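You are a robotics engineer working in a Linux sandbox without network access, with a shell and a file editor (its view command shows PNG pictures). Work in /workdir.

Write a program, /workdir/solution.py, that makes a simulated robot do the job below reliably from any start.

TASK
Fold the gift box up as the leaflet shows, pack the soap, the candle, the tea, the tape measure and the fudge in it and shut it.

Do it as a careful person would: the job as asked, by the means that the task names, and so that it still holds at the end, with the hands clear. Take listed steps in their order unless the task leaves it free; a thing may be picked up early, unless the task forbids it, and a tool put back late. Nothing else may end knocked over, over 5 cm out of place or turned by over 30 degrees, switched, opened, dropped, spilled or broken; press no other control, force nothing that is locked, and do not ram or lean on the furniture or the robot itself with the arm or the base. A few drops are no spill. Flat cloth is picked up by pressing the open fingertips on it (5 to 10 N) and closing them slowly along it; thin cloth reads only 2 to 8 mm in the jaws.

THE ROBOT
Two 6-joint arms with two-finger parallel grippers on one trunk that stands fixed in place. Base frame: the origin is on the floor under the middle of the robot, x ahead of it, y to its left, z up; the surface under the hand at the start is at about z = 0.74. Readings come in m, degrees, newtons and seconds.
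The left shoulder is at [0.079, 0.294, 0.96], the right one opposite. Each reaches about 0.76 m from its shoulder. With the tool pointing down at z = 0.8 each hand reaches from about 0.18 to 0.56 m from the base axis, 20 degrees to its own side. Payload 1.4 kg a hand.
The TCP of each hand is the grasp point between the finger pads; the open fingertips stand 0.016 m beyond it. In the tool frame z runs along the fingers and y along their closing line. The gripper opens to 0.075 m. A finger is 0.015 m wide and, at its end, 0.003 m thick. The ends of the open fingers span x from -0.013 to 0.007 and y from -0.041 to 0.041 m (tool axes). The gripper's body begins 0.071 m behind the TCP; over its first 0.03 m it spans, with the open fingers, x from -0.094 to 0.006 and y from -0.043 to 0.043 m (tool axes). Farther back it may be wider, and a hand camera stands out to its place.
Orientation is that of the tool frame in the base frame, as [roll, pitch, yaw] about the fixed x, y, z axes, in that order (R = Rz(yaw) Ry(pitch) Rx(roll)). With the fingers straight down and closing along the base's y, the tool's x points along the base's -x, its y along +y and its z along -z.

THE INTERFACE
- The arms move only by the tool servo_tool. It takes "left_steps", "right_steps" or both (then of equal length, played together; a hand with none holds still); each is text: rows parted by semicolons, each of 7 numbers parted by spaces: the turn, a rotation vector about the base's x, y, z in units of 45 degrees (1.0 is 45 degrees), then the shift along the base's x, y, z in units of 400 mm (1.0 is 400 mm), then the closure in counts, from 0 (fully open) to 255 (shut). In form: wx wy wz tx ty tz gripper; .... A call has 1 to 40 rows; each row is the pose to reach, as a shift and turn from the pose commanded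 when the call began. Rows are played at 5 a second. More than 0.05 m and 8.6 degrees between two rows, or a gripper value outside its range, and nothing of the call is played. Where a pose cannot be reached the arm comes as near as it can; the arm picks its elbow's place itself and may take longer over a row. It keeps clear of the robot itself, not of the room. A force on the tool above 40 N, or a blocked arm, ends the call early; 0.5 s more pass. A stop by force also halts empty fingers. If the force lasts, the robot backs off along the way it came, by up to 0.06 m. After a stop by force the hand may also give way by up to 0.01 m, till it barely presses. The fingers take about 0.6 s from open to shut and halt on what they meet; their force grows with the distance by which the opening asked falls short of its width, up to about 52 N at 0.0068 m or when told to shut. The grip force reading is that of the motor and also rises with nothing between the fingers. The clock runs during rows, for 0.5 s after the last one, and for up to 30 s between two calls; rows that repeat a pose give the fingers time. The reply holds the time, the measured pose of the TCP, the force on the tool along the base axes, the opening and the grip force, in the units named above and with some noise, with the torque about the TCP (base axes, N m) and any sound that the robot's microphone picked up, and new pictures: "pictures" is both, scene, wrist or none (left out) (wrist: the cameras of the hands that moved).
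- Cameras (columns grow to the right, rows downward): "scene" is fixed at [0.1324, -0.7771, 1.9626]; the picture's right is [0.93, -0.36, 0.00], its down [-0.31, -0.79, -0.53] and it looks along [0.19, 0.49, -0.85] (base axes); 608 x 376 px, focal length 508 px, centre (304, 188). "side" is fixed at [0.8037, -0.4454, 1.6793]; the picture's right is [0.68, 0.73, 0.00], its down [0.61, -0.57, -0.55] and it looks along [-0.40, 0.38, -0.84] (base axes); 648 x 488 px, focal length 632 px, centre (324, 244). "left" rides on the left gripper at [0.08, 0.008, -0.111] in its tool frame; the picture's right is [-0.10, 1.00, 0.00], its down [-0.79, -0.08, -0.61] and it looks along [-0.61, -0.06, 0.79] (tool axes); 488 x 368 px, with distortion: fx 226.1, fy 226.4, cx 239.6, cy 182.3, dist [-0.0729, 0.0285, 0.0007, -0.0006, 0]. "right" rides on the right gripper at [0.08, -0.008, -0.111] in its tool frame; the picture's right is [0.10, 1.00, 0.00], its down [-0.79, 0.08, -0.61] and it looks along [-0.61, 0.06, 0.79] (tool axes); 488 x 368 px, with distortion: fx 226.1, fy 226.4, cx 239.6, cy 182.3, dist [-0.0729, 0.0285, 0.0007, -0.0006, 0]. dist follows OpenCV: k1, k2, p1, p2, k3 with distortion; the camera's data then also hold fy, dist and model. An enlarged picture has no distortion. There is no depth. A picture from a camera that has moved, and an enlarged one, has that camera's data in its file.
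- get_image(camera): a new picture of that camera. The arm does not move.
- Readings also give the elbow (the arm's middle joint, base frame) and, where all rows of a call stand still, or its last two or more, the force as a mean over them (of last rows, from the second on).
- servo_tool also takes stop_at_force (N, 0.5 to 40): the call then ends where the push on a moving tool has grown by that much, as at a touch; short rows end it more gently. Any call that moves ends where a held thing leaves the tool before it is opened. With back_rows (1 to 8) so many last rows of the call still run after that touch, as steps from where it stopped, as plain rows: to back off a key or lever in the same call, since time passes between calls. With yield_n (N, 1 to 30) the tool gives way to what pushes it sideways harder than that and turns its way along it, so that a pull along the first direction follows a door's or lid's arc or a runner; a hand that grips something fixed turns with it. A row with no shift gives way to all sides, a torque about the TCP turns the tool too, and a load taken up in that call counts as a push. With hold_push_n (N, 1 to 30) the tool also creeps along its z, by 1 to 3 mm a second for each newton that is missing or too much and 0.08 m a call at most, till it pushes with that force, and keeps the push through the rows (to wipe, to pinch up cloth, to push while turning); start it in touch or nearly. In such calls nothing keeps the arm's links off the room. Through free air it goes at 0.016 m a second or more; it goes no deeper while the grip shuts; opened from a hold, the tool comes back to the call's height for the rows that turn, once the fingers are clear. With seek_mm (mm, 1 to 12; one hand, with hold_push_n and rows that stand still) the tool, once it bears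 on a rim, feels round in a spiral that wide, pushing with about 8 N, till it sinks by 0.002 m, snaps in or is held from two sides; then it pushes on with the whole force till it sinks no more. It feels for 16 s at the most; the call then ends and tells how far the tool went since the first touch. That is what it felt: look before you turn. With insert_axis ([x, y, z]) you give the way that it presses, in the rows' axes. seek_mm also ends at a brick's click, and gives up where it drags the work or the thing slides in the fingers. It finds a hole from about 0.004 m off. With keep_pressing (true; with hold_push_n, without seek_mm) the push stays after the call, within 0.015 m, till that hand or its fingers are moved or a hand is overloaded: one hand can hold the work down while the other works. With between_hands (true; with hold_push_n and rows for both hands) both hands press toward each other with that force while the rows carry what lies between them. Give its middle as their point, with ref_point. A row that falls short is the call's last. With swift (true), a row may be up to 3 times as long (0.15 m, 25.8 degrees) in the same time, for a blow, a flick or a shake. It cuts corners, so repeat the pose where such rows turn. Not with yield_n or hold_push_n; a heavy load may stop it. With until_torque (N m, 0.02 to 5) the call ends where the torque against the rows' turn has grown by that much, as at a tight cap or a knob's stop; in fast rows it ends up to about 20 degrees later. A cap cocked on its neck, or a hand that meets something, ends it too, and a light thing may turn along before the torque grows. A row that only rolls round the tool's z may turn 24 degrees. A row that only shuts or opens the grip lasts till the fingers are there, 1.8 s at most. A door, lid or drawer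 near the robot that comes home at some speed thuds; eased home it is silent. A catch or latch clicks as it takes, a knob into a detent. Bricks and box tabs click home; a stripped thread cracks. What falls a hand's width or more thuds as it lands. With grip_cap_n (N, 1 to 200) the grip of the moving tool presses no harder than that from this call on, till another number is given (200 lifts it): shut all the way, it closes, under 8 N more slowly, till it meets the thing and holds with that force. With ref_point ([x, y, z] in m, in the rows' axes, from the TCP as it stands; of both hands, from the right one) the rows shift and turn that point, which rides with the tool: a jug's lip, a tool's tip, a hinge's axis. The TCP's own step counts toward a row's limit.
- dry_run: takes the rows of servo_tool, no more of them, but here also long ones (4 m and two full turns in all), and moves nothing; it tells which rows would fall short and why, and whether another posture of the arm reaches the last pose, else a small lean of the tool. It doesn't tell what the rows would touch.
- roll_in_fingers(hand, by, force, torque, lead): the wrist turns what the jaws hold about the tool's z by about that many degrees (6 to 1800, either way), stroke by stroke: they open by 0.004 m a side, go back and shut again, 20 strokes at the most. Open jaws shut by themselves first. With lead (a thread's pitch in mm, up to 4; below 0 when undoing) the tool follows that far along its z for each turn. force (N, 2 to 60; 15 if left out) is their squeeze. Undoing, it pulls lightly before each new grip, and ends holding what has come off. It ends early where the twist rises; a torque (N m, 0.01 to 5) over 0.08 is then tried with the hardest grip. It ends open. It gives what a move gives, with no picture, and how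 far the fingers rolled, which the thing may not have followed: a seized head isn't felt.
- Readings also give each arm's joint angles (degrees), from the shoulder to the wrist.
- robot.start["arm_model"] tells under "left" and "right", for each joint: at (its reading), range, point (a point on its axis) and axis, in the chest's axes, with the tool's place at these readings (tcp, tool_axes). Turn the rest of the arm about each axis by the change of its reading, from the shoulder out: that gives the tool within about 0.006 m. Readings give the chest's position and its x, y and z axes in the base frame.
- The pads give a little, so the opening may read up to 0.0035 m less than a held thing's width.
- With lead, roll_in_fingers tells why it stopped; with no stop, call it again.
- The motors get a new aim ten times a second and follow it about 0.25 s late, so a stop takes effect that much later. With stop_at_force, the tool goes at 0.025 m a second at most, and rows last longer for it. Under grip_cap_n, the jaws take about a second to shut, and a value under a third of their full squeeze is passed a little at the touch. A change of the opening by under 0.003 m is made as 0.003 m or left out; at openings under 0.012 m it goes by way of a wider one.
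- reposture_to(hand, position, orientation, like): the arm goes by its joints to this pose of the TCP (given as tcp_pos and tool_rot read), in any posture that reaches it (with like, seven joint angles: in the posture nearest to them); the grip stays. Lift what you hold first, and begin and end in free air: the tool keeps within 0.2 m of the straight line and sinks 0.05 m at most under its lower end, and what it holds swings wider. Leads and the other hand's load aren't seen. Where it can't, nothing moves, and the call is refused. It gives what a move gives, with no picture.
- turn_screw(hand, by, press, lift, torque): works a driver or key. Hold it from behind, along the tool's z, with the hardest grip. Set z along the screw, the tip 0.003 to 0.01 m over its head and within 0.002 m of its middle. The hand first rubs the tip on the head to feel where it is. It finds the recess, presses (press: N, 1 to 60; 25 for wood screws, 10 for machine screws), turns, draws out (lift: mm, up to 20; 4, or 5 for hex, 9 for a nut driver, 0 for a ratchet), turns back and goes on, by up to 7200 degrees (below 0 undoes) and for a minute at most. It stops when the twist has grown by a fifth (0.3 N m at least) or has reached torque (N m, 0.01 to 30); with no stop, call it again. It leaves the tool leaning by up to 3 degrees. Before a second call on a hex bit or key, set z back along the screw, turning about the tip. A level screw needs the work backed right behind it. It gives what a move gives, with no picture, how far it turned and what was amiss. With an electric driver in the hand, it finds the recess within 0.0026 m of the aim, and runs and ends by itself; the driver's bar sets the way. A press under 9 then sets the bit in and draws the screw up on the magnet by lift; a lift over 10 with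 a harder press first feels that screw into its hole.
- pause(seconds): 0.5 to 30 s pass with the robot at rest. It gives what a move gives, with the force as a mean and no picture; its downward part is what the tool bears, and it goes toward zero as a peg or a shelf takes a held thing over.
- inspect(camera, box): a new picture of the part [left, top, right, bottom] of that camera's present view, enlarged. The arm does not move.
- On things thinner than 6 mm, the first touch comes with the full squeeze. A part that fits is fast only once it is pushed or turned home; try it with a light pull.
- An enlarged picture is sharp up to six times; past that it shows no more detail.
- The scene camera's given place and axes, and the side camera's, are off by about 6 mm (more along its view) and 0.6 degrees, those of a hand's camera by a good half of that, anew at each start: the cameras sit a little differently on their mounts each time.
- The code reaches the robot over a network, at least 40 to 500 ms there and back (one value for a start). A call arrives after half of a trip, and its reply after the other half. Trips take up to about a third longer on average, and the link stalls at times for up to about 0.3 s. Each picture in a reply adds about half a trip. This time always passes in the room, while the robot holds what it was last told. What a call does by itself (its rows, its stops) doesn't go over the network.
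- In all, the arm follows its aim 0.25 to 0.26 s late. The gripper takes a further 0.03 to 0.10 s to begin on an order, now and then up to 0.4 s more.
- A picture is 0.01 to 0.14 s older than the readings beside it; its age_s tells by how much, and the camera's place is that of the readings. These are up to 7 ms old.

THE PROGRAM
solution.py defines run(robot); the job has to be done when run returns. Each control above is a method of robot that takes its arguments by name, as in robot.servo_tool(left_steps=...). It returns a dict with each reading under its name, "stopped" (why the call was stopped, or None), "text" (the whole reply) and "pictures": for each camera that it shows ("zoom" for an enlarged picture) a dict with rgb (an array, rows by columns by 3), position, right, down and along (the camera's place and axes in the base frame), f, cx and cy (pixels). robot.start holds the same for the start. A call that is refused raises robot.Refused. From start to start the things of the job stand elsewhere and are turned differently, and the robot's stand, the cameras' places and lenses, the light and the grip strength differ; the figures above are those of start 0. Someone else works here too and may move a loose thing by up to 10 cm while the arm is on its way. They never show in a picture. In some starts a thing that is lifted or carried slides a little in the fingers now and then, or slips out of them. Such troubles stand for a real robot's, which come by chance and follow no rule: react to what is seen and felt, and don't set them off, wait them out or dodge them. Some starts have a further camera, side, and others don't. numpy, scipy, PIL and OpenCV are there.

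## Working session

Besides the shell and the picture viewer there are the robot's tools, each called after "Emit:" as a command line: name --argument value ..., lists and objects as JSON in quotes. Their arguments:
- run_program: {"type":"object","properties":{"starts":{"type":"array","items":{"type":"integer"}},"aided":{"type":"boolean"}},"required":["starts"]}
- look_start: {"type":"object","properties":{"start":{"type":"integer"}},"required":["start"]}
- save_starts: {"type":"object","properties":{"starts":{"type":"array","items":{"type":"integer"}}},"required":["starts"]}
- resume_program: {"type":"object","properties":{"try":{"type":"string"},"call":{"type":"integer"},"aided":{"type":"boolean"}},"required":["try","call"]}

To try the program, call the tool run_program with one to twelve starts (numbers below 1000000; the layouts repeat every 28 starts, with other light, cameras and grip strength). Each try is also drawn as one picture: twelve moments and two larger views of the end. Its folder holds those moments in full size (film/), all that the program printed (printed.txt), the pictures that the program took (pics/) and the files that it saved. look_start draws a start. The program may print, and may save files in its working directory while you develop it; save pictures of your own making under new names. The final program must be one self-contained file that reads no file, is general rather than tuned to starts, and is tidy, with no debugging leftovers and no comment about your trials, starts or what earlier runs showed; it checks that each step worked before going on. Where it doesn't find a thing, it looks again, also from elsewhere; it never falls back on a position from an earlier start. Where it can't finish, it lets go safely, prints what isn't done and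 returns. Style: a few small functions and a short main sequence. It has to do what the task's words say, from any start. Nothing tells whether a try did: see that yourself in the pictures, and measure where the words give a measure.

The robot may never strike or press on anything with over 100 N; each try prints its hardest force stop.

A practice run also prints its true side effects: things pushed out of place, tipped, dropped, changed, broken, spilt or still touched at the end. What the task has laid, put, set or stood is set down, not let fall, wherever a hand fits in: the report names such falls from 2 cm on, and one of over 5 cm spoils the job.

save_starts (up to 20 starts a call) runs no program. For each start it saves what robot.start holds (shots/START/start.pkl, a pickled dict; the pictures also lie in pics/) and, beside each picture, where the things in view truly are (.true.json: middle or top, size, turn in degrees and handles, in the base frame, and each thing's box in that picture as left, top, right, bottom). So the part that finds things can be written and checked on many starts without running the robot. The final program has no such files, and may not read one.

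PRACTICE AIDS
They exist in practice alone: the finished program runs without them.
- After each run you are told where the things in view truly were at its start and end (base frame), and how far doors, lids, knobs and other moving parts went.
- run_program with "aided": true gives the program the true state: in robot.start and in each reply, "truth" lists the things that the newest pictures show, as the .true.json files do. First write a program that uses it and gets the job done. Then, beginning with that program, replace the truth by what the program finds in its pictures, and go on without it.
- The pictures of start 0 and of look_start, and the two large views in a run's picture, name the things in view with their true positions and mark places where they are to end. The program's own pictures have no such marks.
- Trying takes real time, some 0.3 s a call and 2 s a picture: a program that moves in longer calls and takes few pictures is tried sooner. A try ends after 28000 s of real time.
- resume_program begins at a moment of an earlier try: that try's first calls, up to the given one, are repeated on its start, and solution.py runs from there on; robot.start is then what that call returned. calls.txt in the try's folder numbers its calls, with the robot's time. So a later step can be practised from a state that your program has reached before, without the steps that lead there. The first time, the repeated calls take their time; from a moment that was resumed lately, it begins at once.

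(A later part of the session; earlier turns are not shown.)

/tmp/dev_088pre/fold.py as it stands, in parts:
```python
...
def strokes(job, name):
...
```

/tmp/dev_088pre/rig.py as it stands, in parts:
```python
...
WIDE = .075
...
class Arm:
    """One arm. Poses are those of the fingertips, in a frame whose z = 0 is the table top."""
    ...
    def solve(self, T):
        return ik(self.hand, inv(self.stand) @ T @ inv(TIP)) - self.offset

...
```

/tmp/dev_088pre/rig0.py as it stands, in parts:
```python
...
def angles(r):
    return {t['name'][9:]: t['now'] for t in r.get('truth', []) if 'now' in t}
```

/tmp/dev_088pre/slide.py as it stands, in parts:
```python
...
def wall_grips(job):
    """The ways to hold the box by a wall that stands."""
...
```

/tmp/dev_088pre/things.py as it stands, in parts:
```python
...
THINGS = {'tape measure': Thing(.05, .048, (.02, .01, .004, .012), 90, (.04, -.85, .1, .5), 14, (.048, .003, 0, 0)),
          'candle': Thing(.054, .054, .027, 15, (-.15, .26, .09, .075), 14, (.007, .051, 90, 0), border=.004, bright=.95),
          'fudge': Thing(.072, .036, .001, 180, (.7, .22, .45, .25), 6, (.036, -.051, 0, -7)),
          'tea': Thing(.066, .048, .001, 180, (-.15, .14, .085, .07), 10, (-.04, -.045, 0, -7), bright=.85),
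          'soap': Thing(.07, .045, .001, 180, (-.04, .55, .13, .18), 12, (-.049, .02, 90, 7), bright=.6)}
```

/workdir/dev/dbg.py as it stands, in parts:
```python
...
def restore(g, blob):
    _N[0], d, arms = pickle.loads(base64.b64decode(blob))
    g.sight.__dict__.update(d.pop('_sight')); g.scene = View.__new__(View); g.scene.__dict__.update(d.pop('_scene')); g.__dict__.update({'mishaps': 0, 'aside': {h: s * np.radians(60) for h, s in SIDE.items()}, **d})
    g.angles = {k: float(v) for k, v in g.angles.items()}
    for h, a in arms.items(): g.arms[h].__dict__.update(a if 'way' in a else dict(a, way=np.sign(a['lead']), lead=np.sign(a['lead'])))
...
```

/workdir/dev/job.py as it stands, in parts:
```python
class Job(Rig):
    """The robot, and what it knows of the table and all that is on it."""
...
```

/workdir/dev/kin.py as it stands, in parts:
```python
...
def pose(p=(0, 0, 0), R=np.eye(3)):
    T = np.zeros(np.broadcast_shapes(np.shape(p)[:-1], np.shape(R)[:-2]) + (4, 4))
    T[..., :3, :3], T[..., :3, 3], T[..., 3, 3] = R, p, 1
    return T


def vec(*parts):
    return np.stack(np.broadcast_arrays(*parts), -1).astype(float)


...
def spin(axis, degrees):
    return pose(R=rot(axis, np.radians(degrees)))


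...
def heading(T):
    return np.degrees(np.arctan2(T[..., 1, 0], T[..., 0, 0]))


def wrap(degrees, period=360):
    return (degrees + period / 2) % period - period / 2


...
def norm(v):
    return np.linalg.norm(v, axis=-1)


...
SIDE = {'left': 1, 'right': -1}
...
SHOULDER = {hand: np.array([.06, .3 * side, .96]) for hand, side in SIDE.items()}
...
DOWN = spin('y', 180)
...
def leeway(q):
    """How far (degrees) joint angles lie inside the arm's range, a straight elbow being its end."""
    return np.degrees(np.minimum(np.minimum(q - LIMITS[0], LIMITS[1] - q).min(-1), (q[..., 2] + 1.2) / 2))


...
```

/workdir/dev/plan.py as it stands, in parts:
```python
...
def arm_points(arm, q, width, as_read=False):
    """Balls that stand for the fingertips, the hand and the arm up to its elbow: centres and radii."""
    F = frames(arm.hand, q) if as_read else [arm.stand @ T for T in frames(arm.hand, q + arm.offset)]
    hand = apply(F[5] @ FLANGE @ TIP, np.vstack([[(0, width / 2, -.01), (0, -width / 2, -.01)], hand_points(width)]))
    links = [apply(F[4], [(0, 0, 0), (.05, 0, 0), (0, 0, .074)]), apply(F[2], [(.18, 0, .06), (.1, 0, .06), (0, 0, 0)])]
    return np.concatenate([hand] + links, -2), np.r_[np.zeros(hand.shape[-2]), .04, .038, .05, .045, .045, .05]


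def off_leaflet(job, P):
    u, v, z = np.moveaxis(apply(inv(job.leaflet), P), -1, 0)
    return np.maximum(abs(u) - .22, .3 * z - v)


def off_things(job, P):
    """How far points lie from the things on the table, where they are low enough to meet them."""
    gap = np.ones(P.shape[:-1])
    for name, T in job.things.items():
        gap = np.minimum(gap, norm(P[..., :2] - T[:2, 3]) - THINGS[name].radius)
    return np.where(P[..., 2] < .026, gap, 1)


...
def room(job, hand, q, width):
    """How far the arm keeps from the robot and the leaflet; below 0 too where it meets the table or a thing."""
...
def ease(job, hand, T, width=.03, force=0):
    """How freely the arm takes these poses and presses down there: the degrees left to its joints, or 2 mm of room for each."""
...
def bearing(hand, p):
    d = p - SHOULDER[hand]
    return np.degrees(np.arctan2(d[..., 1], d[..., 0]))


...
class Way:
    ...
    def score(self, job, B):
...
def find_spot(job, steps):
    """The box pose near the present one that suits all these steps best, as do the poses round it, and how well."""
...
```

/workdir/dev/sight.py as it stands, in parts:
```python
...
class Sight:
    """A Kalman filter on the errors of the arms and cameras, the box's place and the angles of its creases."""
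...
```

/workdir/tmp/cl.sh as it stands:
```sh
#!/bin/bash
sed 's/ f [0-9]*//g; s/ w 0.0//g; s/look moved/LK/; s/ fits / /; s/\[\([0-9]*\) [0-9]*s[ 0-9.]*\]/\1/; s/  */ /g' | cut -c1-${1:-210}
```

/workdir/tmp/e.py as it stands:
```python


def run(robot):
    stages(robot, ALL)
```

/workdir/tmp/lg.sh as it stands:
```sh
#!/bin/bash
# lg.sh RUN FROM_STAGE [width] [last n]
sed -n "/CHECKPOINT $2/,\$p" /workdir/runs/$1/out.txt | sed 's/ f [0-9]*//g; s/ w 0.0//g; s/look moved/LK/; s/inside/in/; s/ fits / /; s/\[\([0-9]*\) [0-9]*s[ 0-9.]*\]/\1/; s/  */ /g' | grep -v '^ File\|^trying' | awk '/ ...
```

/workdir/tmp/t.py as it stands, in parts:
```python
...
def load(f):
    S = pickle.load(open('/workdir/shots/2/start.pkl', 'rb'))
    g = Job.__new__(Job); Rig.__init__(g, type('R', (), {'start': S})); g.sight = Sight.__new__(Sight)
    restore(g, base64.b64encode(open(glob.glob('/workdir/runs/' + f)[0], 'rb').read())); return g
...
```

```bash
cd /workdir; cat > tmp/t1.py <<'EOF'
exec(open('/workdir/tmp/vl.py').read())
def job_at(run, cp):
    g=Job.__new__(Job); g.arms={h:Arm.__new__(Arm) for h in SIDE}; g.sight=Sight.__new__(Sight)
    restore(g,base64.b64encode(open('/workdir/runs/%s/cp_%s.pkl'%(run,cp),'rb').read())); return g
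if __name__=='__main__':
  for run,cp in (('088_start7',615),('088_start6',630)):
    g=job_at(run,cp); print({k:round(v,1) for k,v in g.angles.items()})
    W=strokes(g,'RLW'); print(len(W))
    for w in W[::2][:6]:
        s=w.stroke; print(np.round(s.inner,3), s.steps[0], s.steps[-1], max(s.steps,key=lambda t:t[::-1]), round(w.cost,1), np.round(w.poses(np.eye(4))[:,:3,3],3).tolist())
    print(len(wall_grips(g)), find_spot(g,[W])[1], find_spot(g,[])[1])
EOF
python3 tmp/t1.py
```

```text
{'base': 0.0, 'FW': 91.7, 'WT': 90.1, 'IW': 90.1, 'BW': -0.6, 'LID': 0.4, 'LF': 59.5, 'RS': 90.9, 'RFE': 89.9, 'RBE': 94.8, 'RLW': 59.1, 'LS': 90.6, 'LFE': 89.6, 'LBE': 93.0, 'LLW': 93.1}
94
[ 0.    -0.045  0.002] (np.float64(59.13056988110531), np.float64(0.0)) (np.float64(167.63056988110532), np.float64(25.570553773395936)) (np.float64(164.13056988110532), 30) 5.6 [[0.074, 0.272, 0.002], [0.044, 0.272, 0.008], [0.074, 0.272, 0.062], [0.049, 0.272, 0.057]]
[ 0.    -0.045  0.002] (np.float64(59.13056988110531), np.float64(0.0)) (np.float64(167.63056988110532), np.float64(25.570553773395936)) (np.float64(153.63056988110532), 38) 1.9 [[0.074, 0.272, 0.002], [0.046, 0.272, 0.011], [0.074, 0.272, 0.062], [0.042, 0.264, 0.058]]
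[ 0.    -0.045  0.002] (np.float64(59.13056988110531), np.float64(0.0)) (np.float64(167.63056988110532), np.float64(25.570553773395936)) (np.float64(164.13056988110532), 30) 5.9 [[0.074, 0.272, 0.002], [0.044, 0.272, 0.008], [0.074, 0.272, 0.062], [0.05, 0.264, 0.056]]
[ 0.    -0.045  0.002] (np.float64(59.13056988110531), np.float64(0.0)) (np.float64(167.63056988110532), np.float64(25.570553773395936)) (np.float64(153.63056988110532), 38) 4.9 [[0.074, 0.272, 0.002], [0.046, 0.272, 0.011], [0.074, 0.272, 0.062], [0.044, 0.256, 0.056]]
[ 0.    -0.045  0.002] (np.float64(59.13056988110531), np.float64(0.0)) (np.float64(167.63056988110532), np.float64(25.570553773395936)) (np.float64(164.13056988110532), 30) 8.9 [[0.074, 0.272, 0.002], [0.044, 0.272, 0.008], [0.074, 0.272, 0.062], [0.051, 0.256, 0.054]]
[ 0.    -0.045  0.002] (np.float64(59.13056988110531), np.float64(0.0)) (np.float64(167.63056988110532), np.float64(25.570553773395936)) (np.float64(153.63056988110532), 38) 6.8 [[0.074, 0.272, 0.002], [0.046, 0.272, 0.011], [0.074, 0.272, 0.062], [0.044, 0.256, 0.056]]
72 -99.0 12.0
{'base': 0.0, 'FW': 90.1, 'WT': 89.1, 'IW': 89.1, 'BW': -0.6, 'LID': -0.6, 'LF': 64.3, 'RS': 97.5, 'RFE': 89.2, 'RBE': 91.1, 'RLW': 57.4, 'LS': 84.3, 'LFE': 88.1, 'LBE': 86.7, 'LLW': 85.3}
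94
[ 0.    -0.044  0.002] (np.float64(57.43060639672475), np.float64(0.0)) (np.float64(165.93060639672476), np.float64(29.757719782517874)) (np.float64(162.43060639672476), 30) 6.8 [[0.075, 0.272, -0.0], [0.046, 0.272, 0.006], [0.075, 0.272, 0.06], [0.05, 0.273, 0.054]]
[ 0.    -0.044  0.002] (np.float64(57.43060639672475), np.float64(0.0)) (np.float64(165.93060639672476), np.float64(29.757719782517874)) (np.float64(155.43060639672476), 38) 1.9 [[0.075, 0.272, -0.0], [0.046, 0.272, 0.008], [0.075, 0.272, 0.06], [0.043, 0.265, 0.055]]
[ 0.    -0.044  0.002] (np.float64(57.43060639672475), np.float64(0.0)) (np.float64(165.93060639672476), np.float64(29.757719782517874)) (np.float64(162.43060639672476), 30) 5.9 [[0.075, 0.272, -0.0], [0.046, 0.272, 0.006], [0.075, 0.272, 0.06], [0.051, 0.265, 0.054]]
[ 0.    -0.044  0.002] (np.float64(57.43060639672475), np.float64(0.0)) (np.float64(165.93060639672476), np.float64(29.757719782517874)) (np.float64(155.43060639672476), 38) 4.9 [[0.075, 0.272, -0.0], [0.046, 0.272, 0.008], [0.075, 0.272, 0.06], [0.045, 0.257, 0.054]]
[ 0.    -0.044  0.002] (np.float64(57.43060639672475), np.float64(0.0)) (np.float64(165.93060639672476), np.float64(29.757719782517874)) (np.float64(162.43060639672476), 30) 8.9 [[0.075, 0.272, -0.0], [0.046, 0.272, 0.006], [0.075, 0.272, 0.06], [0.052, 0.257, 0.052]]
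[ 0.    -0.044  0.002] (np.float64(57.43060639672475), np.float64(0.0)) (np.float64(165.93060639672476), np.float64(29.757719782517874)) (np.float64(155.43060639672476), 38) 6.8 [[0.075, 0.272, -0.0], [0.046, 0.272, 0.008], [0.075, 0.272, 0.06], [0.045, 0.257, 0.054]]
76 -99.0 12.0
```

```bash
cd /workdir; cat > tmp/t2.py <<'EOF'
exec(open('/workdir/tmp/t1.py').read().split("if __name__")[0])
g=job_at('088_start7',615)
W=strokes(g,'RLW')
print(sorted([round(w.score(g,g.box[None])[0],1) for w in W])[-5:])
for w in sorted(W,key=lambda w:w.cost)[:4]:
    T=w.poses(g.box); q=g.arms[w.hand].solve(T)
    print(w.hand, leeway(q).round(1), room(g,w.hand,q,w.width).round(3), [ease(g,w.hand,T[k:k+1],w.width,f)[0].round(1) for k,f in ((0,21),(1,15))])
    P,r=arm_points(g.arms[w.hand],q,w.width); print((P[...,2]-r)[...,2:].min(-1), off_things(g,P[...,2:-6,:]).min(-1), (off_leaflet(g,P)-r).min(-1))
EOF
python3 tmp/t2.py
```

```text
[np.float64(-99.0), np.float64(-99.0), np.float64(-99.0), np.float64(-99.0), np.float64(-99.0)]
left [37.3 42.1 34.8 42.9] [ 0.117 -1.     0.111  0.082] [np.float64(37.3), np.float64(-496.0)]
[ 0.0232 -0.0029  0.0832  0.0448] [0.1429 0.0847 1.     1.    ] [0.1689 0.2479 0.1869 0.2658]
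right [-3.5 -3.5 -3.5 -3.5] [ 0.027 -1.     0.026 -1.   ] [np.float64(-3.5), np.float64(-3.5)]
[ 0.0111 -0.0053  0.0514  0.0262] [0.3446 0.329  1.     1.    ] [0.256  0.2998 0.2694 0.312 ]
left [ 1.9 -7.3  1.9 -7.9] [ 0.111 -1.     0.107  0.063] [np.float64(1.9), np.float64(-7.3)]
[ 0.0232 -0.0028  0.0832  0.0449] [0.1631 0.1296 1.     1.    ] [0.1977 0.2577 0.2157 0.2756]
right [-60.7 -49.2 -60.6 -48.8] [ 0.027 -1.     0.026 -1.   ] [np.float64(-60.7), np.float64(-49.2)]
[ 0.0145 -0.0047  0.06    0.0308] [0.2944 0.2927 1.     1.    ] [0.2527 0.2886 0.2681 0.3024]
```

```bash
cd /workdir; tmp/lg.sh 088_start12 ears 330 | head -34; echo; echo ==== 33; grep -v 'sees\|NOTE' runs/088_start33/out.txt | sed -n '/^draw/,$p' | tmp/cl.sh 130 | head -24
```

```text
CHECKPOINT ears 495
 ; skid 5,0 ;504 pressed IW in 12 to 39 lean 28 | l 3,-164,3 d 3,2,1 F 0,2,27 w 75.0 ;505 closed | l 2,-164,3 d 2,2,0 F 1,0,26 w 63.9 ;506 top IW=23.1 WT=12.7 | l 2,-164,21 d 2,-7,1 F -1,-2,21 w 50.8 ; unsure 301 76
513 LK -1,-1,0 279/5 err -1,-1,0.4
 ;513 pin at [(0, 0.025, 0)]: [11.435 0.055]  ;519 let go FW=41.3 IW=8.8 WT=2.3 | r -0,17,8 d -0,-8,5 F 1,3,23 ;521 rolled FW=90.4 IW=22.3 LFE=96.1 RFE=95.5 WT=65.8 | l 0,-81,45 d 0,12,-12 F -1,1,4 w 65.1 | r -1,17,9 d -1,-8,6 F 0,2,22 ;522 rolling FW=84.6 IW=26.4 LFE=89.3 RFE=89.1 RS=87.7 WT=80.5 | l 1,-85,36 d 1,9,-15 F -1,2,5
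534 LK -1,-8,1 172/25 err 0,-0,1.8 IW=57.2(+30.5)! FW=51.6(-1.5) LFE=87.2(+2.8) RS=87.8(+7.4)!
 ;540 seated FW=53.9 IW=76.0 LFE=90.4 LS=90.1 RFE=91.1 RS=90.1 WT=46.1 | l 2,-86,52 d 2,1,0 F 1,0,28 ; unsure 263 59
546 LK 4,1,0 219/17 err 5,0,1.6
 ;551 seated IW=74.1 LFE=93.4 WT=47.8 | l 2,-89,53 d 2,-2,1 F 1,-0,28
554 LK -3,-1,-0 255/30 err 2,-0,1.6 IW=56.6(+7.8)! FW=51.6(-1.0) LFE=89.1(+2.8) RS=87.9(+6.4)! LS=85.1(-4.8) LBE=90.7(+4.4)
 ;554 pin at [(0, 0.025, 0)]: [12. 0.053] IW=63.0 RFE=89.5 WT=50.3 | l 1,-83,71 d -2,3,1 F -0,0,-1 ;560 rolled | l 5,-97,38 d 5,-0,-2 F 2,-1,0 w 75.0 | r 4,21,8 d 4,-4,5 F 1,4,26 ;561 rolling | l -0,-90,49 d -0,1,-1 F -0,0,-2 w 75.0 | r 4,21,8 d 4,-4,5 F 1,2,25 ;562 rolling FW=63.8 IW=61.5 | l -0,-81,53 d -0,-1,-3 F 0,-0,-2 w 75
573 LK -6,-4,-1 300/2 err -3,-0,0.6 IW=89.2(-0.3) FW=89.8(-0.7) LBE=90.7(+3.6)
 ;579 seated IW=108.2 LS=88.3 | l 1,-89,54 d 1,-2,2 F 2,1,28
582 LK -0,2,0 378/5 err -3,2,0.7 IW=89.2(-0.2) FW=89.7(-1.1) LBE=90.7(+4.4)
 ;587 seated IW=107.9 | l 0,-87,55 d 0,-0,3 F 1,1,28
590 LK 0,-0,0 387/5 err -3,1,0.7 IW=89.0(-0.0) FW=89.7(-1.4) LBE=90.7(+4.0)
CHECKPOINT front 590
 ; skid 10,-2 ;599 pressed LF in 15 to 46 lean 30 | r -0,335,4 d -0,-0,1 F 1,2,28 w 74.8 ;600 closed | r -1,328,4 d -1,-8,1 F 0,0,27 w 52.9 ;601 top LF=39.0 | r -2,330,19 d -2,10,1 F 2,6,19 w 39.8
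605 LK 0,-3,-0 340/6 err -1,-0,0.2 LF=15.9(+3.0) LBE=90.5(+5.2)
 ; skid 13,-5 ;613 pressed LF in 28 to 85 lean 38 | r -1,321,4 d -1,-1,2 F -0,0,29 w 74.6 ;614 closed | r -2,318,4 d -2,-1,1 F 0,2,26 w 66.5 ; NOTE 615 stopped in row 22 (right hand): the held thing left the tool; the commanded pose is now the measured one [1.1, -0.7, 0.2] [0.7, 1.1, 5.1] ; unsure 205 90 ; unsure 190 78
621 LK -2,-7,0 190/78 UNSURE err -3,-7,0.4 BOXWRONG LF=40.2(+3.0)
 ; skid 5,-4 ;629 pressed LF in 37 to 124 lean 38 LF=17.5 LS=86.2 | r 1,311,6 d 1,-3,-5 F 1,-1,22 w 75.0 ;630 closed | r 0,311,6 d 0,0,-5 F 0,2,25 w 74.1 ;631 top LF=85.2 | r -1,306,26 d -1,16,4 F 2,5,20 w 43.7 ; unsure 191 105 ; unsure 183 80
638 LK -0,-15,-1 183/80 UNSURE err -2,-8,0.5 BOXWRONG LF=43.9(+13.9)!
 ; skid 4,1 ;646 pressed LLW in 16 to 44 lean 29 RBE=91.2 | r -103,274,5 d 1,2,-6 F -1,-0,23 w 75.0 ;647 closed | r -98,274,5 d 6,2,-6 F 1,-1,24 w 52.9 ;648 top LLW=5.9 | r -86,271,18 d 3,0,-8 F -5,0,10 w 38.2 ; unsure 238 92 ; unsure 185 50
655 LK 9,-0,-0 185/50 UNSURE err -1,-8,0.7 BOXWRONG LF=43.6(+9.0)!
 ; skid 5,2 ;663 pressed LLW in 27 to 59 lean 29 | r -93,242,6 d -1,0,-4 F -1,1,23 w 75.0 ;664 closed | r -89,242,7 d -1,1,-4 F -0,-0,17 w 62.7 ;665 top LLW=14.4 | r -85,242,21 d -3,1,-5 F -5,-0,10 w 51.7 ; unsure 181 68 ; unsure 196 82
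672 LK 12,-0,0 196/82 UNSURE err 6,-7,1.6 BOXWRONG LF=43.5(+6.8)!
 ; skid 4,4 ;680 pressed LLW in 28 to 81 lean 38 | r -92,244,9 d -1,2,1 F -0,1,24 w 75.0 ;681 closed LLW=15.2 | r -90,244,9 d -2,2,0 F -1,1,18 w 66.1 ;682 top LLW=70.5 | r -78,242,26 d -4,1,-0 F -6,2,12 w 48.5 ; unsure 166 63
689 LK 5,-3,-0 187/14 err 4,-8,1.8 BOXWRONG LF=43.5(+5.5) RLW=0.5(-3.9)
 ; skid 4,2 ;697 pressed LLW in 33 to 117 lean 30 LLW=34.3 | r -87,243,6 d -1,1,-4 F -0,0,22 w 75.0 ;698 closed | r -83,242,6 d -0,1,-4 F 0,1,17 w 64.8 ;699 top LLW=61.9 | r -65,240,17 d -2,-1,-2 F -4,0,11 w 33.0 ; unsure 175 87 ; unsure 164 36
706 LK 32,-6,-4 164/36 UNSURE err 5,-8,0.3 BOXWRONG LF=43.4(+5.8) RLW=0.5(-3.9) LLW=36.4(-14.1)!
 ;711 pressed LLW in 29 to 92 lean 38 | r -88,244,6 d 2,3,-5 F -1,-0,23 w 75.0 ;712 closed LLW=53.1 | r -85,243,6 d 1,1,-4 F 0,2,13 w 53.2 ; unsure 148 66
718 LK 1,0,-1 159/30 err 5,-9,0.4 BOXWRONG LF=43.4(+5.9) RLW=0.6(-4.0) LLW=36.4(-15.4)!
 ; skid 4,2 ;726 pressed LLW in 29 to 91 lean 38 | r -90,243,6 d 0,1,-5 F 1,-0,22 w 75.0 ;727 closed LLW=46.5 RS=87.2 | r -89,242,6 d -3,0,-5 F 0,2,14 w 52.7 ; unsure 158 62
733 LK 0,-0,-0 161/31 err 5,-8,0.2 BOXWRONG LF=43.4(+6.0) LID=0.1(-3.3) RLW=0.6(-4.1) LLW=36.4(-16.2)!

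==== 33
draw tea score 5.2 -76,25,0 19,-10,20 50 -45
94 tea moved -1,-2,1 err 1,0,0 z 750
98 on top | l 130,389,17 d 4,3,5 F -2,-0,4 w 30.1
99 drawn | l 50,384,16 d 4,-4,4 F 5,-1,1 w 29.8
103 tea moved 19,77,-0 err 1,1,-0 z 750
draw tea score 4.3 -76,25,0 19,-7,20 50 -45
106 tea moved -0,0,-0 err 1,1,-1 z 750
110 on top | l 133,389,17 d 3,2,5 F -1,-0,4 w 30.1
111 drawn | l 55,381,16 d 5,-7,4 F 5,-0,2 w 29.8
115 tea moved 18,76,0 err 1,1,-0 z 750
draw tea score 10.3 -76,25,0 19,-7,20 53 -45
118 tea moved -0,0,0 err 1,1,-0 z 750
122 on top | l 133,391,16 d 5,5,5 F -1,-1,4 w 29.8
123 drawn | l 54,384,16 d 6,-4,5 F 6,-1,2 w 29.4
127 tea moved 17,66,-2 err 0,1,-1 z 750
draw tea score 5.7 -76,25,0 19,14,20 53 -45
130 tea moved -0,1,-0 err 0,1,-1 z 750
134 on top | l 143,392,16 d 7,3,5 F -2,-1,4 w 30.1
135 drawn | l 64,387,17 d 7,-3,6 F 6,-0,1 w 29.8
139 tea moved 14,71,-2 err 1,0,0 z 750
draw tea score 7.5 -76,25,0 19,0,20 47 -45
142 tea moved 0,0,-1 err 1,1,-1 z 750
146 on top | l 121,386,17 d 7,1,5 F -4,-2,4 w 29.8
147 drawn | l 39,379,15 d 6,-8,3 F 5,-1,2 w 29.4
```

```bash
cd /workdir; cat > tmp/t2.py <<'EOF'
exec(open('/workdir/tmp/t1.py').read().split("if __name__")[0])
g=job_at('088_start33','survey'); name='tea'; P=g.things[name]; print(P[:2,3], heading(P), norm((P[:3,3]-SHOULDER['left'])[:2]))
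g.things={name:P}
for slant in (30,36,40,44,48,52,56):
  for z in (.012,.016):
    r=np.arange(.55,.75,.002); out=[]
    for yaw in (0,180):
        T=pose(vec(SHOULDER['left'][0]+r,.29,z))@spin('y',-slant)@spin('z',yaw)@DOWN
        g.things={}; q=g.arms['left'].solve(T); e=ease(g,'left',T,WIDE); out.append((r[leeway(q)>1].max(initial=0).round(3), r[e>1].max(initial=0).round(3)))
    print(slant,z,out)
import json
for s in sorted(glob.glob('/workdir/shots/*/'),key=lambda s:int(s.split('/')[-2])):
    T={}
    for f in glob.glob(s+'pics/*.true.json')+glob.glob(s+'*.true.json'):
        d=json.load(open(f)); d=d if isinstance(d,list) else d.get('things',d)
        for t in d:
            if t['name'] in THINGS: T[t['name']]=t
    for n,t in T.items():
        h=min(SIDE,key=lambda h:norm(t['centre']-SHOULDER[h])); r=norm((t['centre']-SHOULDER[h])[:2])
        if r>.6: print(s.split('/')[-2],n,'%.3f'%r,'rel yaw %.0f'%wrap(t['yaw']-bearing(h,np.array(t['centre'])),180))
EOF
python3 tmp/t2.py | sed 's/np.float64//g'
```

```text
[0.7746 0.2569] -95.37974973309124 0.7158977880459501
30 0.012 [((0.618), (0.618)), ((0.0), (0.0))]
30 0.016 [((0.618), (0.618)), ((0.0), (0.0))]
36 0.012 [((0.644), (0.644)), ((0.0), (0.0))]
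36 0.016 [((0.642), (0.642)), ((0.0), (0.0))]
40 0.012 [((0.66), (0.66)), ((0.0), (0.0))]
40 0.016 [((0.66), (0.66)), ((0.0), (0.0))]
44 0.012 [((0.674), (0.674)), ((0.0), (0.0))]
44 0.016 [((0.674), (0.674)), ((0.0), (0.0))]
48 0.012 [((0.69), (0.69)), ((0.0), (0.0))]
48 0.016 [((0.69), (0.69)), ((0.0), (0.0))]
52 0.012 [((0.704), (0.0)), ((0.0), (0.0))]
52 0.016 [((0.704), (0.0)), ((0.0), (0.0))]
56 0.012 [((0.716), (0.0)), ((0.0), (0.0))]
56 0.016 [((0.716), (0.0)), ((0.0), (0.0))]
2 fudge 0.664 rel yaw -70
4 soap 0.621 rel yaw 83
5 tea 0.713 rel yaw 88
6 tea 0.694 rel yaw 36
10 candle 0.608 rel yaw -84
10 fudge 0.676 rel yaw -19
14 fudge 0.616 rel yaw -10
19 tea 0.612 rel yaw 59
22 candle 0.623 rel yaw -54
22 tea 0.624 rel yaw -29
25 tea 0.617 rel yaw 9
25 fudge 0.651 rel yaw -68
26 tea 0.624 rel yaw -50
```

```bash
cd /workdir; grep -l '^draw' runs/0[78]*/out.txt | tr '\n' ' '; grep -A7 '^draw fudge' runs/084_start2/out.txt runs/08[0-3]*/out.txt -h | grep -v sees | tmp/cl.sh 130 | head -20; echo; grep -h -A6 '^draw' runs/088_start{6,10}/out.txt | grep -v sees | tmp/cl.sh 130 | head; grep -v 'sees\|NOTE' runs/088_start33/out.txt | grep '^draw\|drawn\|tea moved' | tmp/cl.sh 90 | awk 'NR%4==1 || NR%4==0' | sed -n 11,60p | paste - - | cut -c1-120 | head -16
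```

```text
runs/074_start12/out.txt runs/074_start2/out.txt runs/074_start5/out.txt runs/084_start2/out.txt runs/084_start33/out.txt runs/084_start4/out.txt runs/088_start12/out.txt runs/088_start33/out.txt runs/088_start4/out.txt draw fudge score 5.3 -80,2,0 0.009999999999999998 38 -100
94 fudge moved 0,-1,-1 err 2,1,0 z 750
98 on top | r -369,303,33 d -2,-3,4 F 1,1,8 w 29.1
99 drawn | r -292,333,34 d 2,-6,5 F -5,-3,3 w 29.1
103 fudge moved -4,3,-0 err 1,0,0 z 750
park fudge right 0.3 494,-560

draw tea score 6.8 -76,25,0 24,10,20 50 -45	162 tea moved 11,79,0 err 1,1,-1 z 750
draw tea score 8.6 -76,25,0 19,-7,20 47 -35	173 tea moved 11,80,1 err 0,1,0 z 750
draw tea score 8.2 -76,25,0 19,-7,20 47 -35	185 tea moved 11,79,0 err 0,1,-0 z 750
draw tea score 7.2 -76,25,0 24,0,20 47 -45	197 tea moved 11,79,0 err 0,0,0 z 750
draw tea score 4.7 -76,25,0 19,3,20 47 -45	209 tea moved 11,79,-1 err 1,1,-1 z 750
draw tea score 10.0 -76,25,0 14,0,20 50 -35	221 tea moved 10,78,-0 err 1,1,-0 z 750
draw tea score 5.3 -76,25,0 19,3,20 47 -45	233 tea moved 10,80,0 err 1,1,-0 z 750
draw tea score 6.1 -76,25,0 14,-3,20 47 -35	248 tea moved 10,79,-1 err 1,0,-1 z 750
draw tea score 8.7 -76,25,0 14,3,20 50 -35	260 tea moved 9,79,-0 err 0,1,-0 z 750
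draw tea score 11.9 -76,25,0 24,-3,20 47 -55	272 tea moved 8,77,-1 err 1,0,-1 z 750
draw tea score 5.8 -76,25,0 14,0,20 47 -35	284 tea moved 7,79,1 err 1,0,0 z 750
draw tea score 7.8 -76,25,0 14,-3,20 47 -35	296 tea moved 6,80,3 err 1,1,1 z 750
draw tea score 5.2 -76,25,0 14,0,20 47 -35	308 tea moved 8,79,0 err 1,0,-0 z 750
draw tea score 5.8 -76,25,0 14,10,20 50 -35	320 tea moved 8,79,0 err 1,0,-0 z 750
draw tea score 9.8 -76,25,0 19,-7,20 47 -35	332 tea moved 7,80,1 err 1,0,0 z 750
draw tea score 5.7 -76,25,0 14,10,20 50 -35	344 tea moved 8,79,-1 err 0,1,-0 z 750
```

```bash
cd /workdir; for r in 088_start4 088_start12 084_start4 084_start33 074_start5 074_start12; do echo $r; grep -v 'sees\|NOTE' runs/$r/out.txt | grep -A4 '^draw' | grep -v '^--' | tmp/cl.sh 70 | paste - - - - - | cut -f1,3,4,5 | head -4; done; sed -n 1,60p dev/kin.py | grep -n "FLANGE\|TIP\|SHOULDER"
```

```text
088_start4
draw soap score 18.7 -79,-11,0 -20,13,20 44 35	108 on top | l -384,-178,20 d -5,4,6 F 0,-0,6 w 30.4	109 drawn | l -307,-207,21 d -2,5,7 F -4,1,2 w 30.5	113 soap moved 2,7,0 err -2,-2,1 z 750
088_start12
draw tea score 34.5 -79,-11,0 -19,14,20 44 35	108 on top | l -238,-243,17 d -7,1,2 F -0,0,5 w 30.6	109 drawn | l -154,-227,18 d -2,2,4 F -3,-1,4 w 30.6	113 tea moved -2,19,5 err -3,1,0 z 750
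084_start4
draw soap score 7.8 -79,-11,0 0.014499999999999999 32 -100	101 on top | l -388,-140,34 d -4,4,6 F 3,0,7 w 30.1	102 drawn | l -313,-173,34 d -4,1,6 F -4,2,3 w 30.1	106 soap moved 2,-0,0 err -3,-2,-0 z 750
084_start33
draw tea score 5.2 -76,25,0 0.002666666666666667 58 -40	105 on top | l 146,437,35 d 5,4,7 F -3,-1,5 w 29.8	106 drawn | l 57,430,17 d -4,-5,-11 F 5,1,1 w 29.8	110 tea moved -19,-66,2 err -1,1,0 z 750
draw tea score 5.9 -76,25,0 0.016 58 40	117 on top | l 151,406,36 d 7,2,7 F -4,-2,5 w 30.1	118 drawn | l 59,403,17 d -6,-4,-12 F 5,0,2 w 30.1	122 tea moved -18,-73,2 err 1,1,1 z 750
draw tea score 10.8 -76,25,0 0.016 58 -40	129 on top | l 138,430,35 d 6,3,7 F -1,-0,4 w 30.1	130 drawn | l 45,425,17 d -8,-3,-11 F 5,0,1 w 30.1	134 tea moved -15,-65,0 err -1,1,-2 z 750
draw tea score 7.3 -76,25,0 0.016 52 20	141 on top | l 131,402,32 d 8,3,8 F -1,0,6 w 29.8	142 drawn | l 39,399,13 d -4,-2,-11 F 4,0,0 w 29.8	146 tea moved -17,-79,2 err 0,-1,0 z 750
074_start5
draw tea score 6.4 -76,25,0 0.002666666666666667 56 -50	98 on top | l 147,421,25 d 6,4,5 F -2,-0,5	99 drawn | l 54,416,6 d -7,-4,-14 F 5,0,1	103 tea moved -18,-79,0 err 2,2,-0 z 750
draw tea score 6.1 -76,25,0 0.002666666666666667 56 -50	110 on top | l 144,419,24 d 3,2,4 F 0,1,3	111 drawn | l 53,416,8 d -8,-4,-12 F 4,1,0	115 tea moved -18,-77,0 err 2,2,-1 z 750
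draw tea score 6.9 -76,25,0 0.002666666666666667 56 -50	122 on top | l 147,419,26 d 7,0,6 F -0,1,5	123 drawn | l 56,418,7 d -4,-2,-13 F 3,0,1	127 tea moved -18,-76,-0 err 2,2,-1 z 750
draw tea score 8.0 -76,25,0 0.002666666666666667 56 -50	134 on top | l 144,421,25 d 7,2,5 F -0,-0,4	135 drawn | l 54,418,7 d -4,-3,-13 F 5,1,1	139 tea moved -18,-79,0 err 2,2,-1 z 750
074_start12
draw tea score 5.2 -79,-11,0 0.016 30 -90	88 on top | l -247,-216,22 d -5,0,2 F 2,-1,6	89 drawn | l -163,-203,24 d 1,-2,4 F -4,-2,3	93 tea moved -5,9,0 err -3,-2,1 z 750
```

```bash
cd /workdir; sed -n '/^\[519 /,/^\[590 /p' runs/088_start12/out.txt | tmp/cl.sh 230 | sed 's/| r [-0-9,]* d [-0-9,]* F [-0-9,]*$//' | cut -c1-150; for s in 1 3 4 6 7 8 9 10 13; do echo "$s: rolls $(grep -c '] rolled' runs/088_start$s/out.txt) seats $(grep -c '] seated' runs/088_start$s/out.txt) $(grep 'click' runs/088_start$s/out.txt | tr '\n' ' ' | cut -c1-120)"; done
```

```text
519 let go FW=41.3 IW=8.8 WT=2.3 
521 rolled FW=90.4 IW=22.3 LFE=96.1 RFE=95.5 WT=65.8 | l 0,-81,45 d 0,12,-12 F -1,1,4 w 65.1 
522 rolling FW=84.6 IW=26.4 LFE=89.3 RFE=89.1 RS=87.7 WT=80.5 | l 1,-85,36 d 1,9,-15 F -1,2,5 w 65.3 
523 rolling FW=86.2 IW=40.9 RS=89.6 WT=87.0 | l 0,-89,25 d 0,2,-19 F 3,2,3 w 57.5 
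524 rolling FW=88.5 IW=53.7 WT=96.3 | l 0,-93,18 d 0,-9,-22 F 1,2,4 w 44.5 
525 rolling IW=58.1 | l 2,-88,15 d 2,-8,-19 F 1,1,3 w 33.5 
526 rolling IW=53.3 | l 4,-82,15 d 4,-2,-13 F 3,-2,2 w 30.6 
527 rolling IW=57.8 | l 4,-84,13 d 4,-3,-8 F 2,-3,5 w 27.0 
528 rolling IW=56.8 | l 5,-81,5 d 5,-3,-1 F 2,-6,16 w 30.9 
529 rolling FW=90.1 IW=111.0 RS=88.7 WT=69.1 | l 5,-91,4 d 5,-3,-2 F -4,-1,0 w 8.3 
 NOTE 530 stopped in row 9 (left hand): the held thing left the tool; the commanded pose is now the measured one [-1.6, 0.0, 3.0] [0.3, -2.3, 4.1]
530 rolling RFE=89.8 | l 2,-91,4 d 0,0,0 F 2,0,3 w 8.5 
534 LK -1,-8,1 172/25 err 0,-0,1.8 IW=57.2(+30.5)! FW=51.6(-1.5) LFE=87.2(+2.8) RS=87.8(+7.4)!
540 seated FW=53.9 IW=76.0 LFE=90.4 LS=90.1 RFE=91.1 RS=90.1 WT=46.1 | l 2,-86,52 d 2,1,0 F 1,0,28
 unsure 263 59
546 LK 4,1,0 219/17 err 5,0,1.6
551 seated IW=74.1 LFE=93.4 WT=47.8 | l 2,-89,53 d 2,-2,1 F 1,-0,28
554 LK -3,-1,-0 255/30 err 2,-0,1.6 IW=56.6(+7.8)! FW=51.6(-1.0) LFE=89.1(+2.8) RS=87.9(+6.4)! LS=85.1(-4.8) LBE=90.7(+4.4)
554 pin at [(0, 0.025, 0)]: [12. 0.053] IW=63.0 RFE=89.5 WT=50.3 | l 1,-83,71 d -2,3,1 F -0,0,-1
560 rolled | l 5,-97,38 d 5,-0,-2 F 2,-1,0 w 75.0 
561 rolling | l -0,-90,49 d -0,1,-1 F -0,0,-2 w 75.0 
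562 rolling FW=63.8 IW=61.5 | l -0,-81,53 d -0,-1,-3 F 0,-0,-2 w 75.0 
563 rolling FW=86.8 IW=59.5 | l 0,-67,57 d 0,2,1 F 2,-4,-1 w 75.0 
564 rolling FW=90.5 LFE=93.3 | l -1,-69,41 d -1,5,6 F 0,-3,4 w 61.2 
565 rolling FW=87.9 IW=87.2 LFE=89.3 WT=58.0 | l 3,-81,14 d 3,-0,-14 F 0,1,1 w 35.9 
566 rolling IW=91.2 WT=64.8 | l 5,-83,11 d 5,-2,-10 F 1,-2,1 w 28.1 
567 rolling FW=89.4 IW=84.7 LFE=91.0 RFE=90.4 WT=67.6 | l 4,-81,6 d 4,-3,-1 F 1,-7,17 w 30.9 
568 rolling IW=112.0 LFE=89.7 RFE=89.7 | l 6,-92,5 d 6,-4,-2 F -3,-1,1 w 8.3 
 NOTE 569 stopped in row 9 (left hand): the held thing left the tool; the commanded pose is now the measured one [-1.7, 0.2, 3.1] [-1.5, -2.5, 6.2]
569 rolling IW=110.4 WT=69.7 | l 4,-92,5 d 0,0,0 F 2,0,3 w 8.5 
573 LK -6,-4,-1 300/2 err -3,-0,0.6 IW=89.2(-0.3) FW=89.8(-0.7) LBE=90.7(+3.6)
579 seated IW=108.2 LS=88.3 | l 1,-89,54 d 1,-2,2 F 2,1,28
582 LK -0,2,0 378/5 err -3,2,0.7 IW=89.2(-0.2) FW=89.7(-1.1) LBE=90.7(+4.4)
587 seated IW=107.9 | l 0,-87,55 d 0,-0,3 F 1,1,28
590 LK 0,-0,0 387/5 err -3,1,0.7 IW=89.0(-0.0) FW=89.7(-1.4) LBE=90.7(+4.0)
1: rolls 3 seats 0   NOTE 514 heard: click, click 
3: rolls 1 seats 1   NOTE 445 heard: click, click 
4: rolls 1 seats 0   NOTE 468 heard: click, click 
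6: rolls 2 seats 1   NOTE 472 heard: click, click 
7: rolls 1 seats 1   NOTE 466 heard: click, click 
8: rolls 1 seats 1   NOTE 406 heard: click, click 
9: rolls 1 seats 1   NOTE 488 heard: click, click 
10: rolls 1 seats 1   NOTE 439 heard: click, click 
13: rolls 2 seats 1   NOTE 576 heard: click, click 
```

```bash
cd /workdir; for s in 1 3 4 6 7 8 9 10 13; do echo "== $s"; sed -n '/CHECKPOINT ears/,/CHECKPOINT front/p' runs/088_start$s/out.txt | grep -B4 -A1 'click' | grep -v 'NOTE.*stopped' | tmp/cl.sh 230 | sed 's/| r [-0-9,]* d [-0-9,]* F [-0-9,]*$//' | cut -c1-120; done; for s in 1 6 13; do echo "== $s";  sed -n '/CHECKPOINT ears/,/CHECKPOINT front/p' runs/088_start$s/out.txt | grep -v '] pin at\|pressed\|closed\|top\|skid' | tmp/cl.sh 230 | sed 's/| [lr] [-0-9,]* d [-0-9,]* F [-0-9,]*\( |\|$\)//; s/ [LR][FB]E=[0-9.]*//g; s/ [LR]S=[0-9.]*//g' | cut -c1-100 | head -15; done
```

```text
== 1
511 rolling FW=90.0 IW=71.5 RS=89.2 WT=89.2 | l 6,-84,5 d 0,0,0 F 1,-3,3 w 24.8 
512 rolling FW=88.7 IW=66.1 | l 5,-84,7 d 5,-7,1 F -1,-6,15 w 29.2 
513 rolling FW=90.3 IW=108.9 RS=88.4 WT=71.3 | l 6,-93,5 d 6,-5,-1 F -1,-2,1 w 8.6 
 NOTE 514 heard: click, click
514 rolling IW=100.4 WT=80.1 | l 6,-92,8 d 6,-4,-1 F 0,-4,16 w 9.2 
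== 3
433 rolling | l 6,-81,5 d 6,-3,-2 F 3,-6,18 w 29.4 
434 rolling FW=89.9 IW=109.1 RS=88.3 WT=71.1 | l 6,-90,5 d 6,-2,-1 F -3,-0,0 w 8.6 
435 rolling IW=107.4 WT=72.8 | l 5,-89,10 d 5,-2,0 F 1,-2,18 w 9.0 
439 LK -2,-4,0 339/11 err -2,-1,0.1 IW=89.5(-0.4) FW=89.6(-0.4) LBE=91.4(-4.0) LS=88.6(-1.0)
 NOTE 445 heard: click, click
445 seated RS=89.2 WT=89.3 | l 2,-88,52 d 2,-1,-0 F -0,1,29
== 4
464 rolling | l 1,-81,19 d 1,-0,-9 F 2,-1,4 w 30.7 
465 rolling IW=56.2 | l 2,-82,16 d 2,-2,-5 F 2,-3,5 w 27.2 
466 rolling IW=58.4 | l 3,-81,7 d 3,-3,0 F 2,-7,18 w 29.2 
467 rolling FW=89.9 IW=108.8 RS=88.4 WT=71.5 | l 3,-90,5 d 3,-2,-2 F -5,-2,0 w 8.6 
 NOTE 468 heard: click, click
468 rolling IW=99.1 WT=81.3 | l 4,-90,7 d 4,-2,-2 F -0,-3,17 w 9.2 
== 6
460 rolling IW=92.7 WT=69.6 | l 10,-86,6 d 10,-8,-1 F 0,-6,18 w 30.3 
461 rolling FW=90.1 IW=111.8 WT=68.2 | l 11,-91,7 d 11,-3,0 F -2,-2,2 w 8.5 
462 rolling IW=107.1 WT=73.0 | l 8,-89,6 d 8,-1,-4 F 1,-3,16 w 9.5 
466 LK -2,-2,-0 263/0 err 2,1,-0.7 IW=89.4(-0.4) FW=89.7(-1.2)
 NOTE 472 heard: click, click
472 seated LS=89.2 RS=89.2 WT=90.1 | l 1,-88,52 d 1,-1,-0 F -0,1,28
== 7
455 rolling FW=90.0 IW=108.1 LS=88.4 WT=72.2 | l -4,25,9 d -4,-0,6 F -1,2,25 | r 4,-89,12 d 4,-1,6 F 2,0,2 w 8.3
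456 rolling IW=102.5 WT=77.9 | l -5,28,5 d 0,0,0 F 0,2,5 | r 7,-89,13 d 0,0,0 F -1,-1,3 w 8.6
460 LK -1,-1,0 273/1 err -1,-1,0.7 IW=89.5(-0.5) FW=89.5(-2.2) LBE=90.8(+3.9)
 NOTE 466 heard: click, click
466 seated LS=89.2 RS=89.2 WT=89.9 
== 8
395 rolling FW=90.0 IW=108.7 RS=88.4 WT=71.5 | l 4,-89,6 d 4,-1,-1 F -3,0,2 w 8.3 
396 rolling | l 1,-89,9 d 0,0,0 F 2,0,1 w 8.3 
400 LK -1,-1,-0 292/3 err -0,-1,-0.5 IW=89.5(-0.5) FW=89.6(-1.4)
 NOTE 406 heard: click, click
406 seated RS=89.2 WT=90.3 | l -0,-91,53 d -0,-4,1 F 1,0,28
== 9
476 rolling | l 4,-80,7 d 4,-2,1 F 3,-7,18 w 29.7 
477 rolling FW=90.0 IW=109.1 RS=88.6 WT=71.2 | l 4,-89,7 d 4,-1,0 F -1,-2,2 w 8.4 
478 rolling IW=106.9 WT=73.4 | l 3,-89,11 d 3,-1,2 F 1,-4,18 w 9.0 
482 LK 1,-1,0 270/18 err 2,1,-0.2 IW=89.5(-0.4) FW=89.6(-1.3) LS=88.6(-0.5)
 NOTE 488 heard: click, click
488 seated WT=89.8 | l 2,-89,54 d 2,-2,2 F 0,1,28
== 10
428 rolling FW=90.0 IW=109.5 WT=70.7 | l 1,-88,4 d 1,-1,-3 F -3,0,-0 w 8.5 
429 rolling | l -2,-89,11 d 0,0,0 F 1,-1,4 w 8.5 
433 LK -1,-2,-0 221/0 err -1,-1,0.3 IW=89.5(-0.5) FW=89.6(-0.5) LS=88.5(+1.0)
 NOTE 439 heard: click, click
439 seated LS=89.2 WT=89.7 | l 0,-87,55 d 0,0,3 F 1,1,28
== 13
564 rolling IW=89.9 WT=63.4 | l -6,21,7 d -6,-4,4 F -3,2,24 | r 1,-80,10 d 1,-2,4 F -9,-9,18 w 30.2
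565 rolling FW=90.0 IW=108.9 LS=88.4 WT=71.2 | l -6,20,8 d -6,-5,5 F -4,2,24 | r 3,-89,9 d 3,-1,3 F 3,-1,3 w 8.6
566 rolling IW=101.9 WT=78.4 | l -6,21,7 d -6,-4,4 F -2,2,24 | r 1,-89,10 d 1,-1,0 F -1,-2,18 w 9.4
570 LK 3,0,0 350/2 err -2,3,0.6 IW=89.5(-0.5) FW=89.5(-2.9)
 NOTE 576 heard: click, click
576 seated LS=89.2 RS=89.2 WT=90.2 
== 1
CHECKPOINT ears 452
459 let go 
461 rolled | l 6,-89,33 d 6,5,-24 F -0,-0,1 w 66.4 
462 rolling | l 5,-105,19 d 5,-11,-31 F -0,-0,1 w 66.4 
463 rolling | l 3,-111,14 d 3,-20,-30 F 3,-1,2 w 57.3 
464 rolling | l 6,-112,11 d 6,-28,-30 F 3,-1,1 w 42.4 
465 rolling | l 8,-104,9 d 8,-24,-26 F 4,-1,1 w 35.1 
466 rolling | l 3,-90,9 d 3,-10,-19 F 3,-2,1 w 31.9 
467 rolling | l 1,-79,8 d 1,2,-13 F 1,-1,0 w 29.0 
468 rolling | l 1,-74,7 d 1,4,1 F 3,-5,16 w 32.1 
469 rolling  r 1,20,9 d 1,-5,6 F 1,3,25
trying again: the front wall is not between the fingers
473 LK -4,-3,-0 290/3 err -0,2,0.3(-3.1)(-2.5) FW=0.0(-2.5)
480 let go IW=1.4 WT=1.3 
482 rolled | l 17,-90,34 d 17,4,-23 F -0,-1,0 w 63.6 
== 6
CHECKPOINT ears 413
425 LK -0,0,-0 361/0 err 2,-1,-0.4 IW=3.8(+1.0)
432 let go FW=41.0 IW=8.6 WT=2.8 
434 rolled FW=89.3 IW=22.1 WT=61.5 | l -3,-79,50 d -3,14,-7 F -1,1,3 w 65.3 
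435 rolling FW=83.1 IW=24.3 WT=78.4 | l -3,-84,41 d -3,10,-10 F -1,4,6 w 65.6 
436 rolling FW=83.8 IW=37.6 WT=81.1 | l -3,-86,32 d -3,5,-12 F 2,2,4 w 57.8 
437 rolling FW=86.1 IW=62.7 WT=77.1 | l -3,-87,26 d -3,-3,-14 F 1,2,3 w 42.5 
438 rolling FW=88.1 IW=69.9 WT=85.2 | l -0,-88,20 d -0,-8,-15 F 2,1,3 w 34.3 
439 rolling IW=63.7 WT=84.5 | l 0,-81,20 d 0,-1,-8 F 2,-1,2 w 31.6 
440 rolling IW=66.3 WT=86.0 | l 1,-82,17 d 1,-1,-5 F 1,-2,3 w 28.2 
441 rolling IW=65.1 WT=90.3 | l 2,-81,5 d 2,-4,-2 F 1,-4,16 w 31.6 
442 rolling FW=90.3 IW=111.5 WT=68.6 | l 2,-90,5 d 2,-2,-1 F -2,-0,0 w 8.8 
443 rolling | l 1,-90,5 d 0,0,0 F 2,-0,3 w 8.5 
447 LK -2,-9,-0 281/2 err 2,-0,-0.5 IW=57.0(+3.9)! FW=51.6(-4.6)(+2.8)
453 rolled | l -3,-90,51 d -3,-0,0 F 1,-1,-2 w 75.1 
== 13
CHECKPOINT ears 510
spot [ 0.411 -0.011] -8 score 12.0 (here -99.0)
lead 11/11 by left -88,-50,30
514 led | l -52,-70,30 d 2,-0,-1 F -2,1,0 w 2.2
517 LK 4,-2,-0 446/6 err -1,-0,0.3
529 LK 1,-3,-0 353/3 err -1,1,0.0 IW=2.5(+1.5)(-1.0)
536 let go FW=40.1 IW=6.9 WT=3.8 
538 rolled FW=91.0 IW=24.0 WT=65.4  r -3,-85,45 d -3,8,-12 F 1,-0,5 w 65.9
539 rolling FW=89.4 IW=36.7 WT=73.2  r -2,-88,34 d -2,7,-16 F 0,2,4 w 66.1
540 rolling FW=88.1 IW=57.2 WT=89.8  r -0,-98,20 d -0,-7,-24 F -2,2,4 w 58.0
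541 rolling FW=88.8 IW=66.8 WT=93.5  r -0,-97,15 d -0,-12,-25 F -2,1,3 w 44.8
542 rolling  r -0,-91,12 d -0,-11,-23 F -2,1,2 w 34.0
543 rolling IW=62.3  r -2,-85,12 d -2,-4,-16 F -2,-1,2 w 31.1
544 rolling IW=65.9 WT=94.2  r -2,-85,9 d -2,-4,-13 F -2,-2,2 w 25.4
545 rolling IW=64.8 WT=90.1  r -1,-83,11 d -1,-5,4 F -6,-7,19 w 31.1
```

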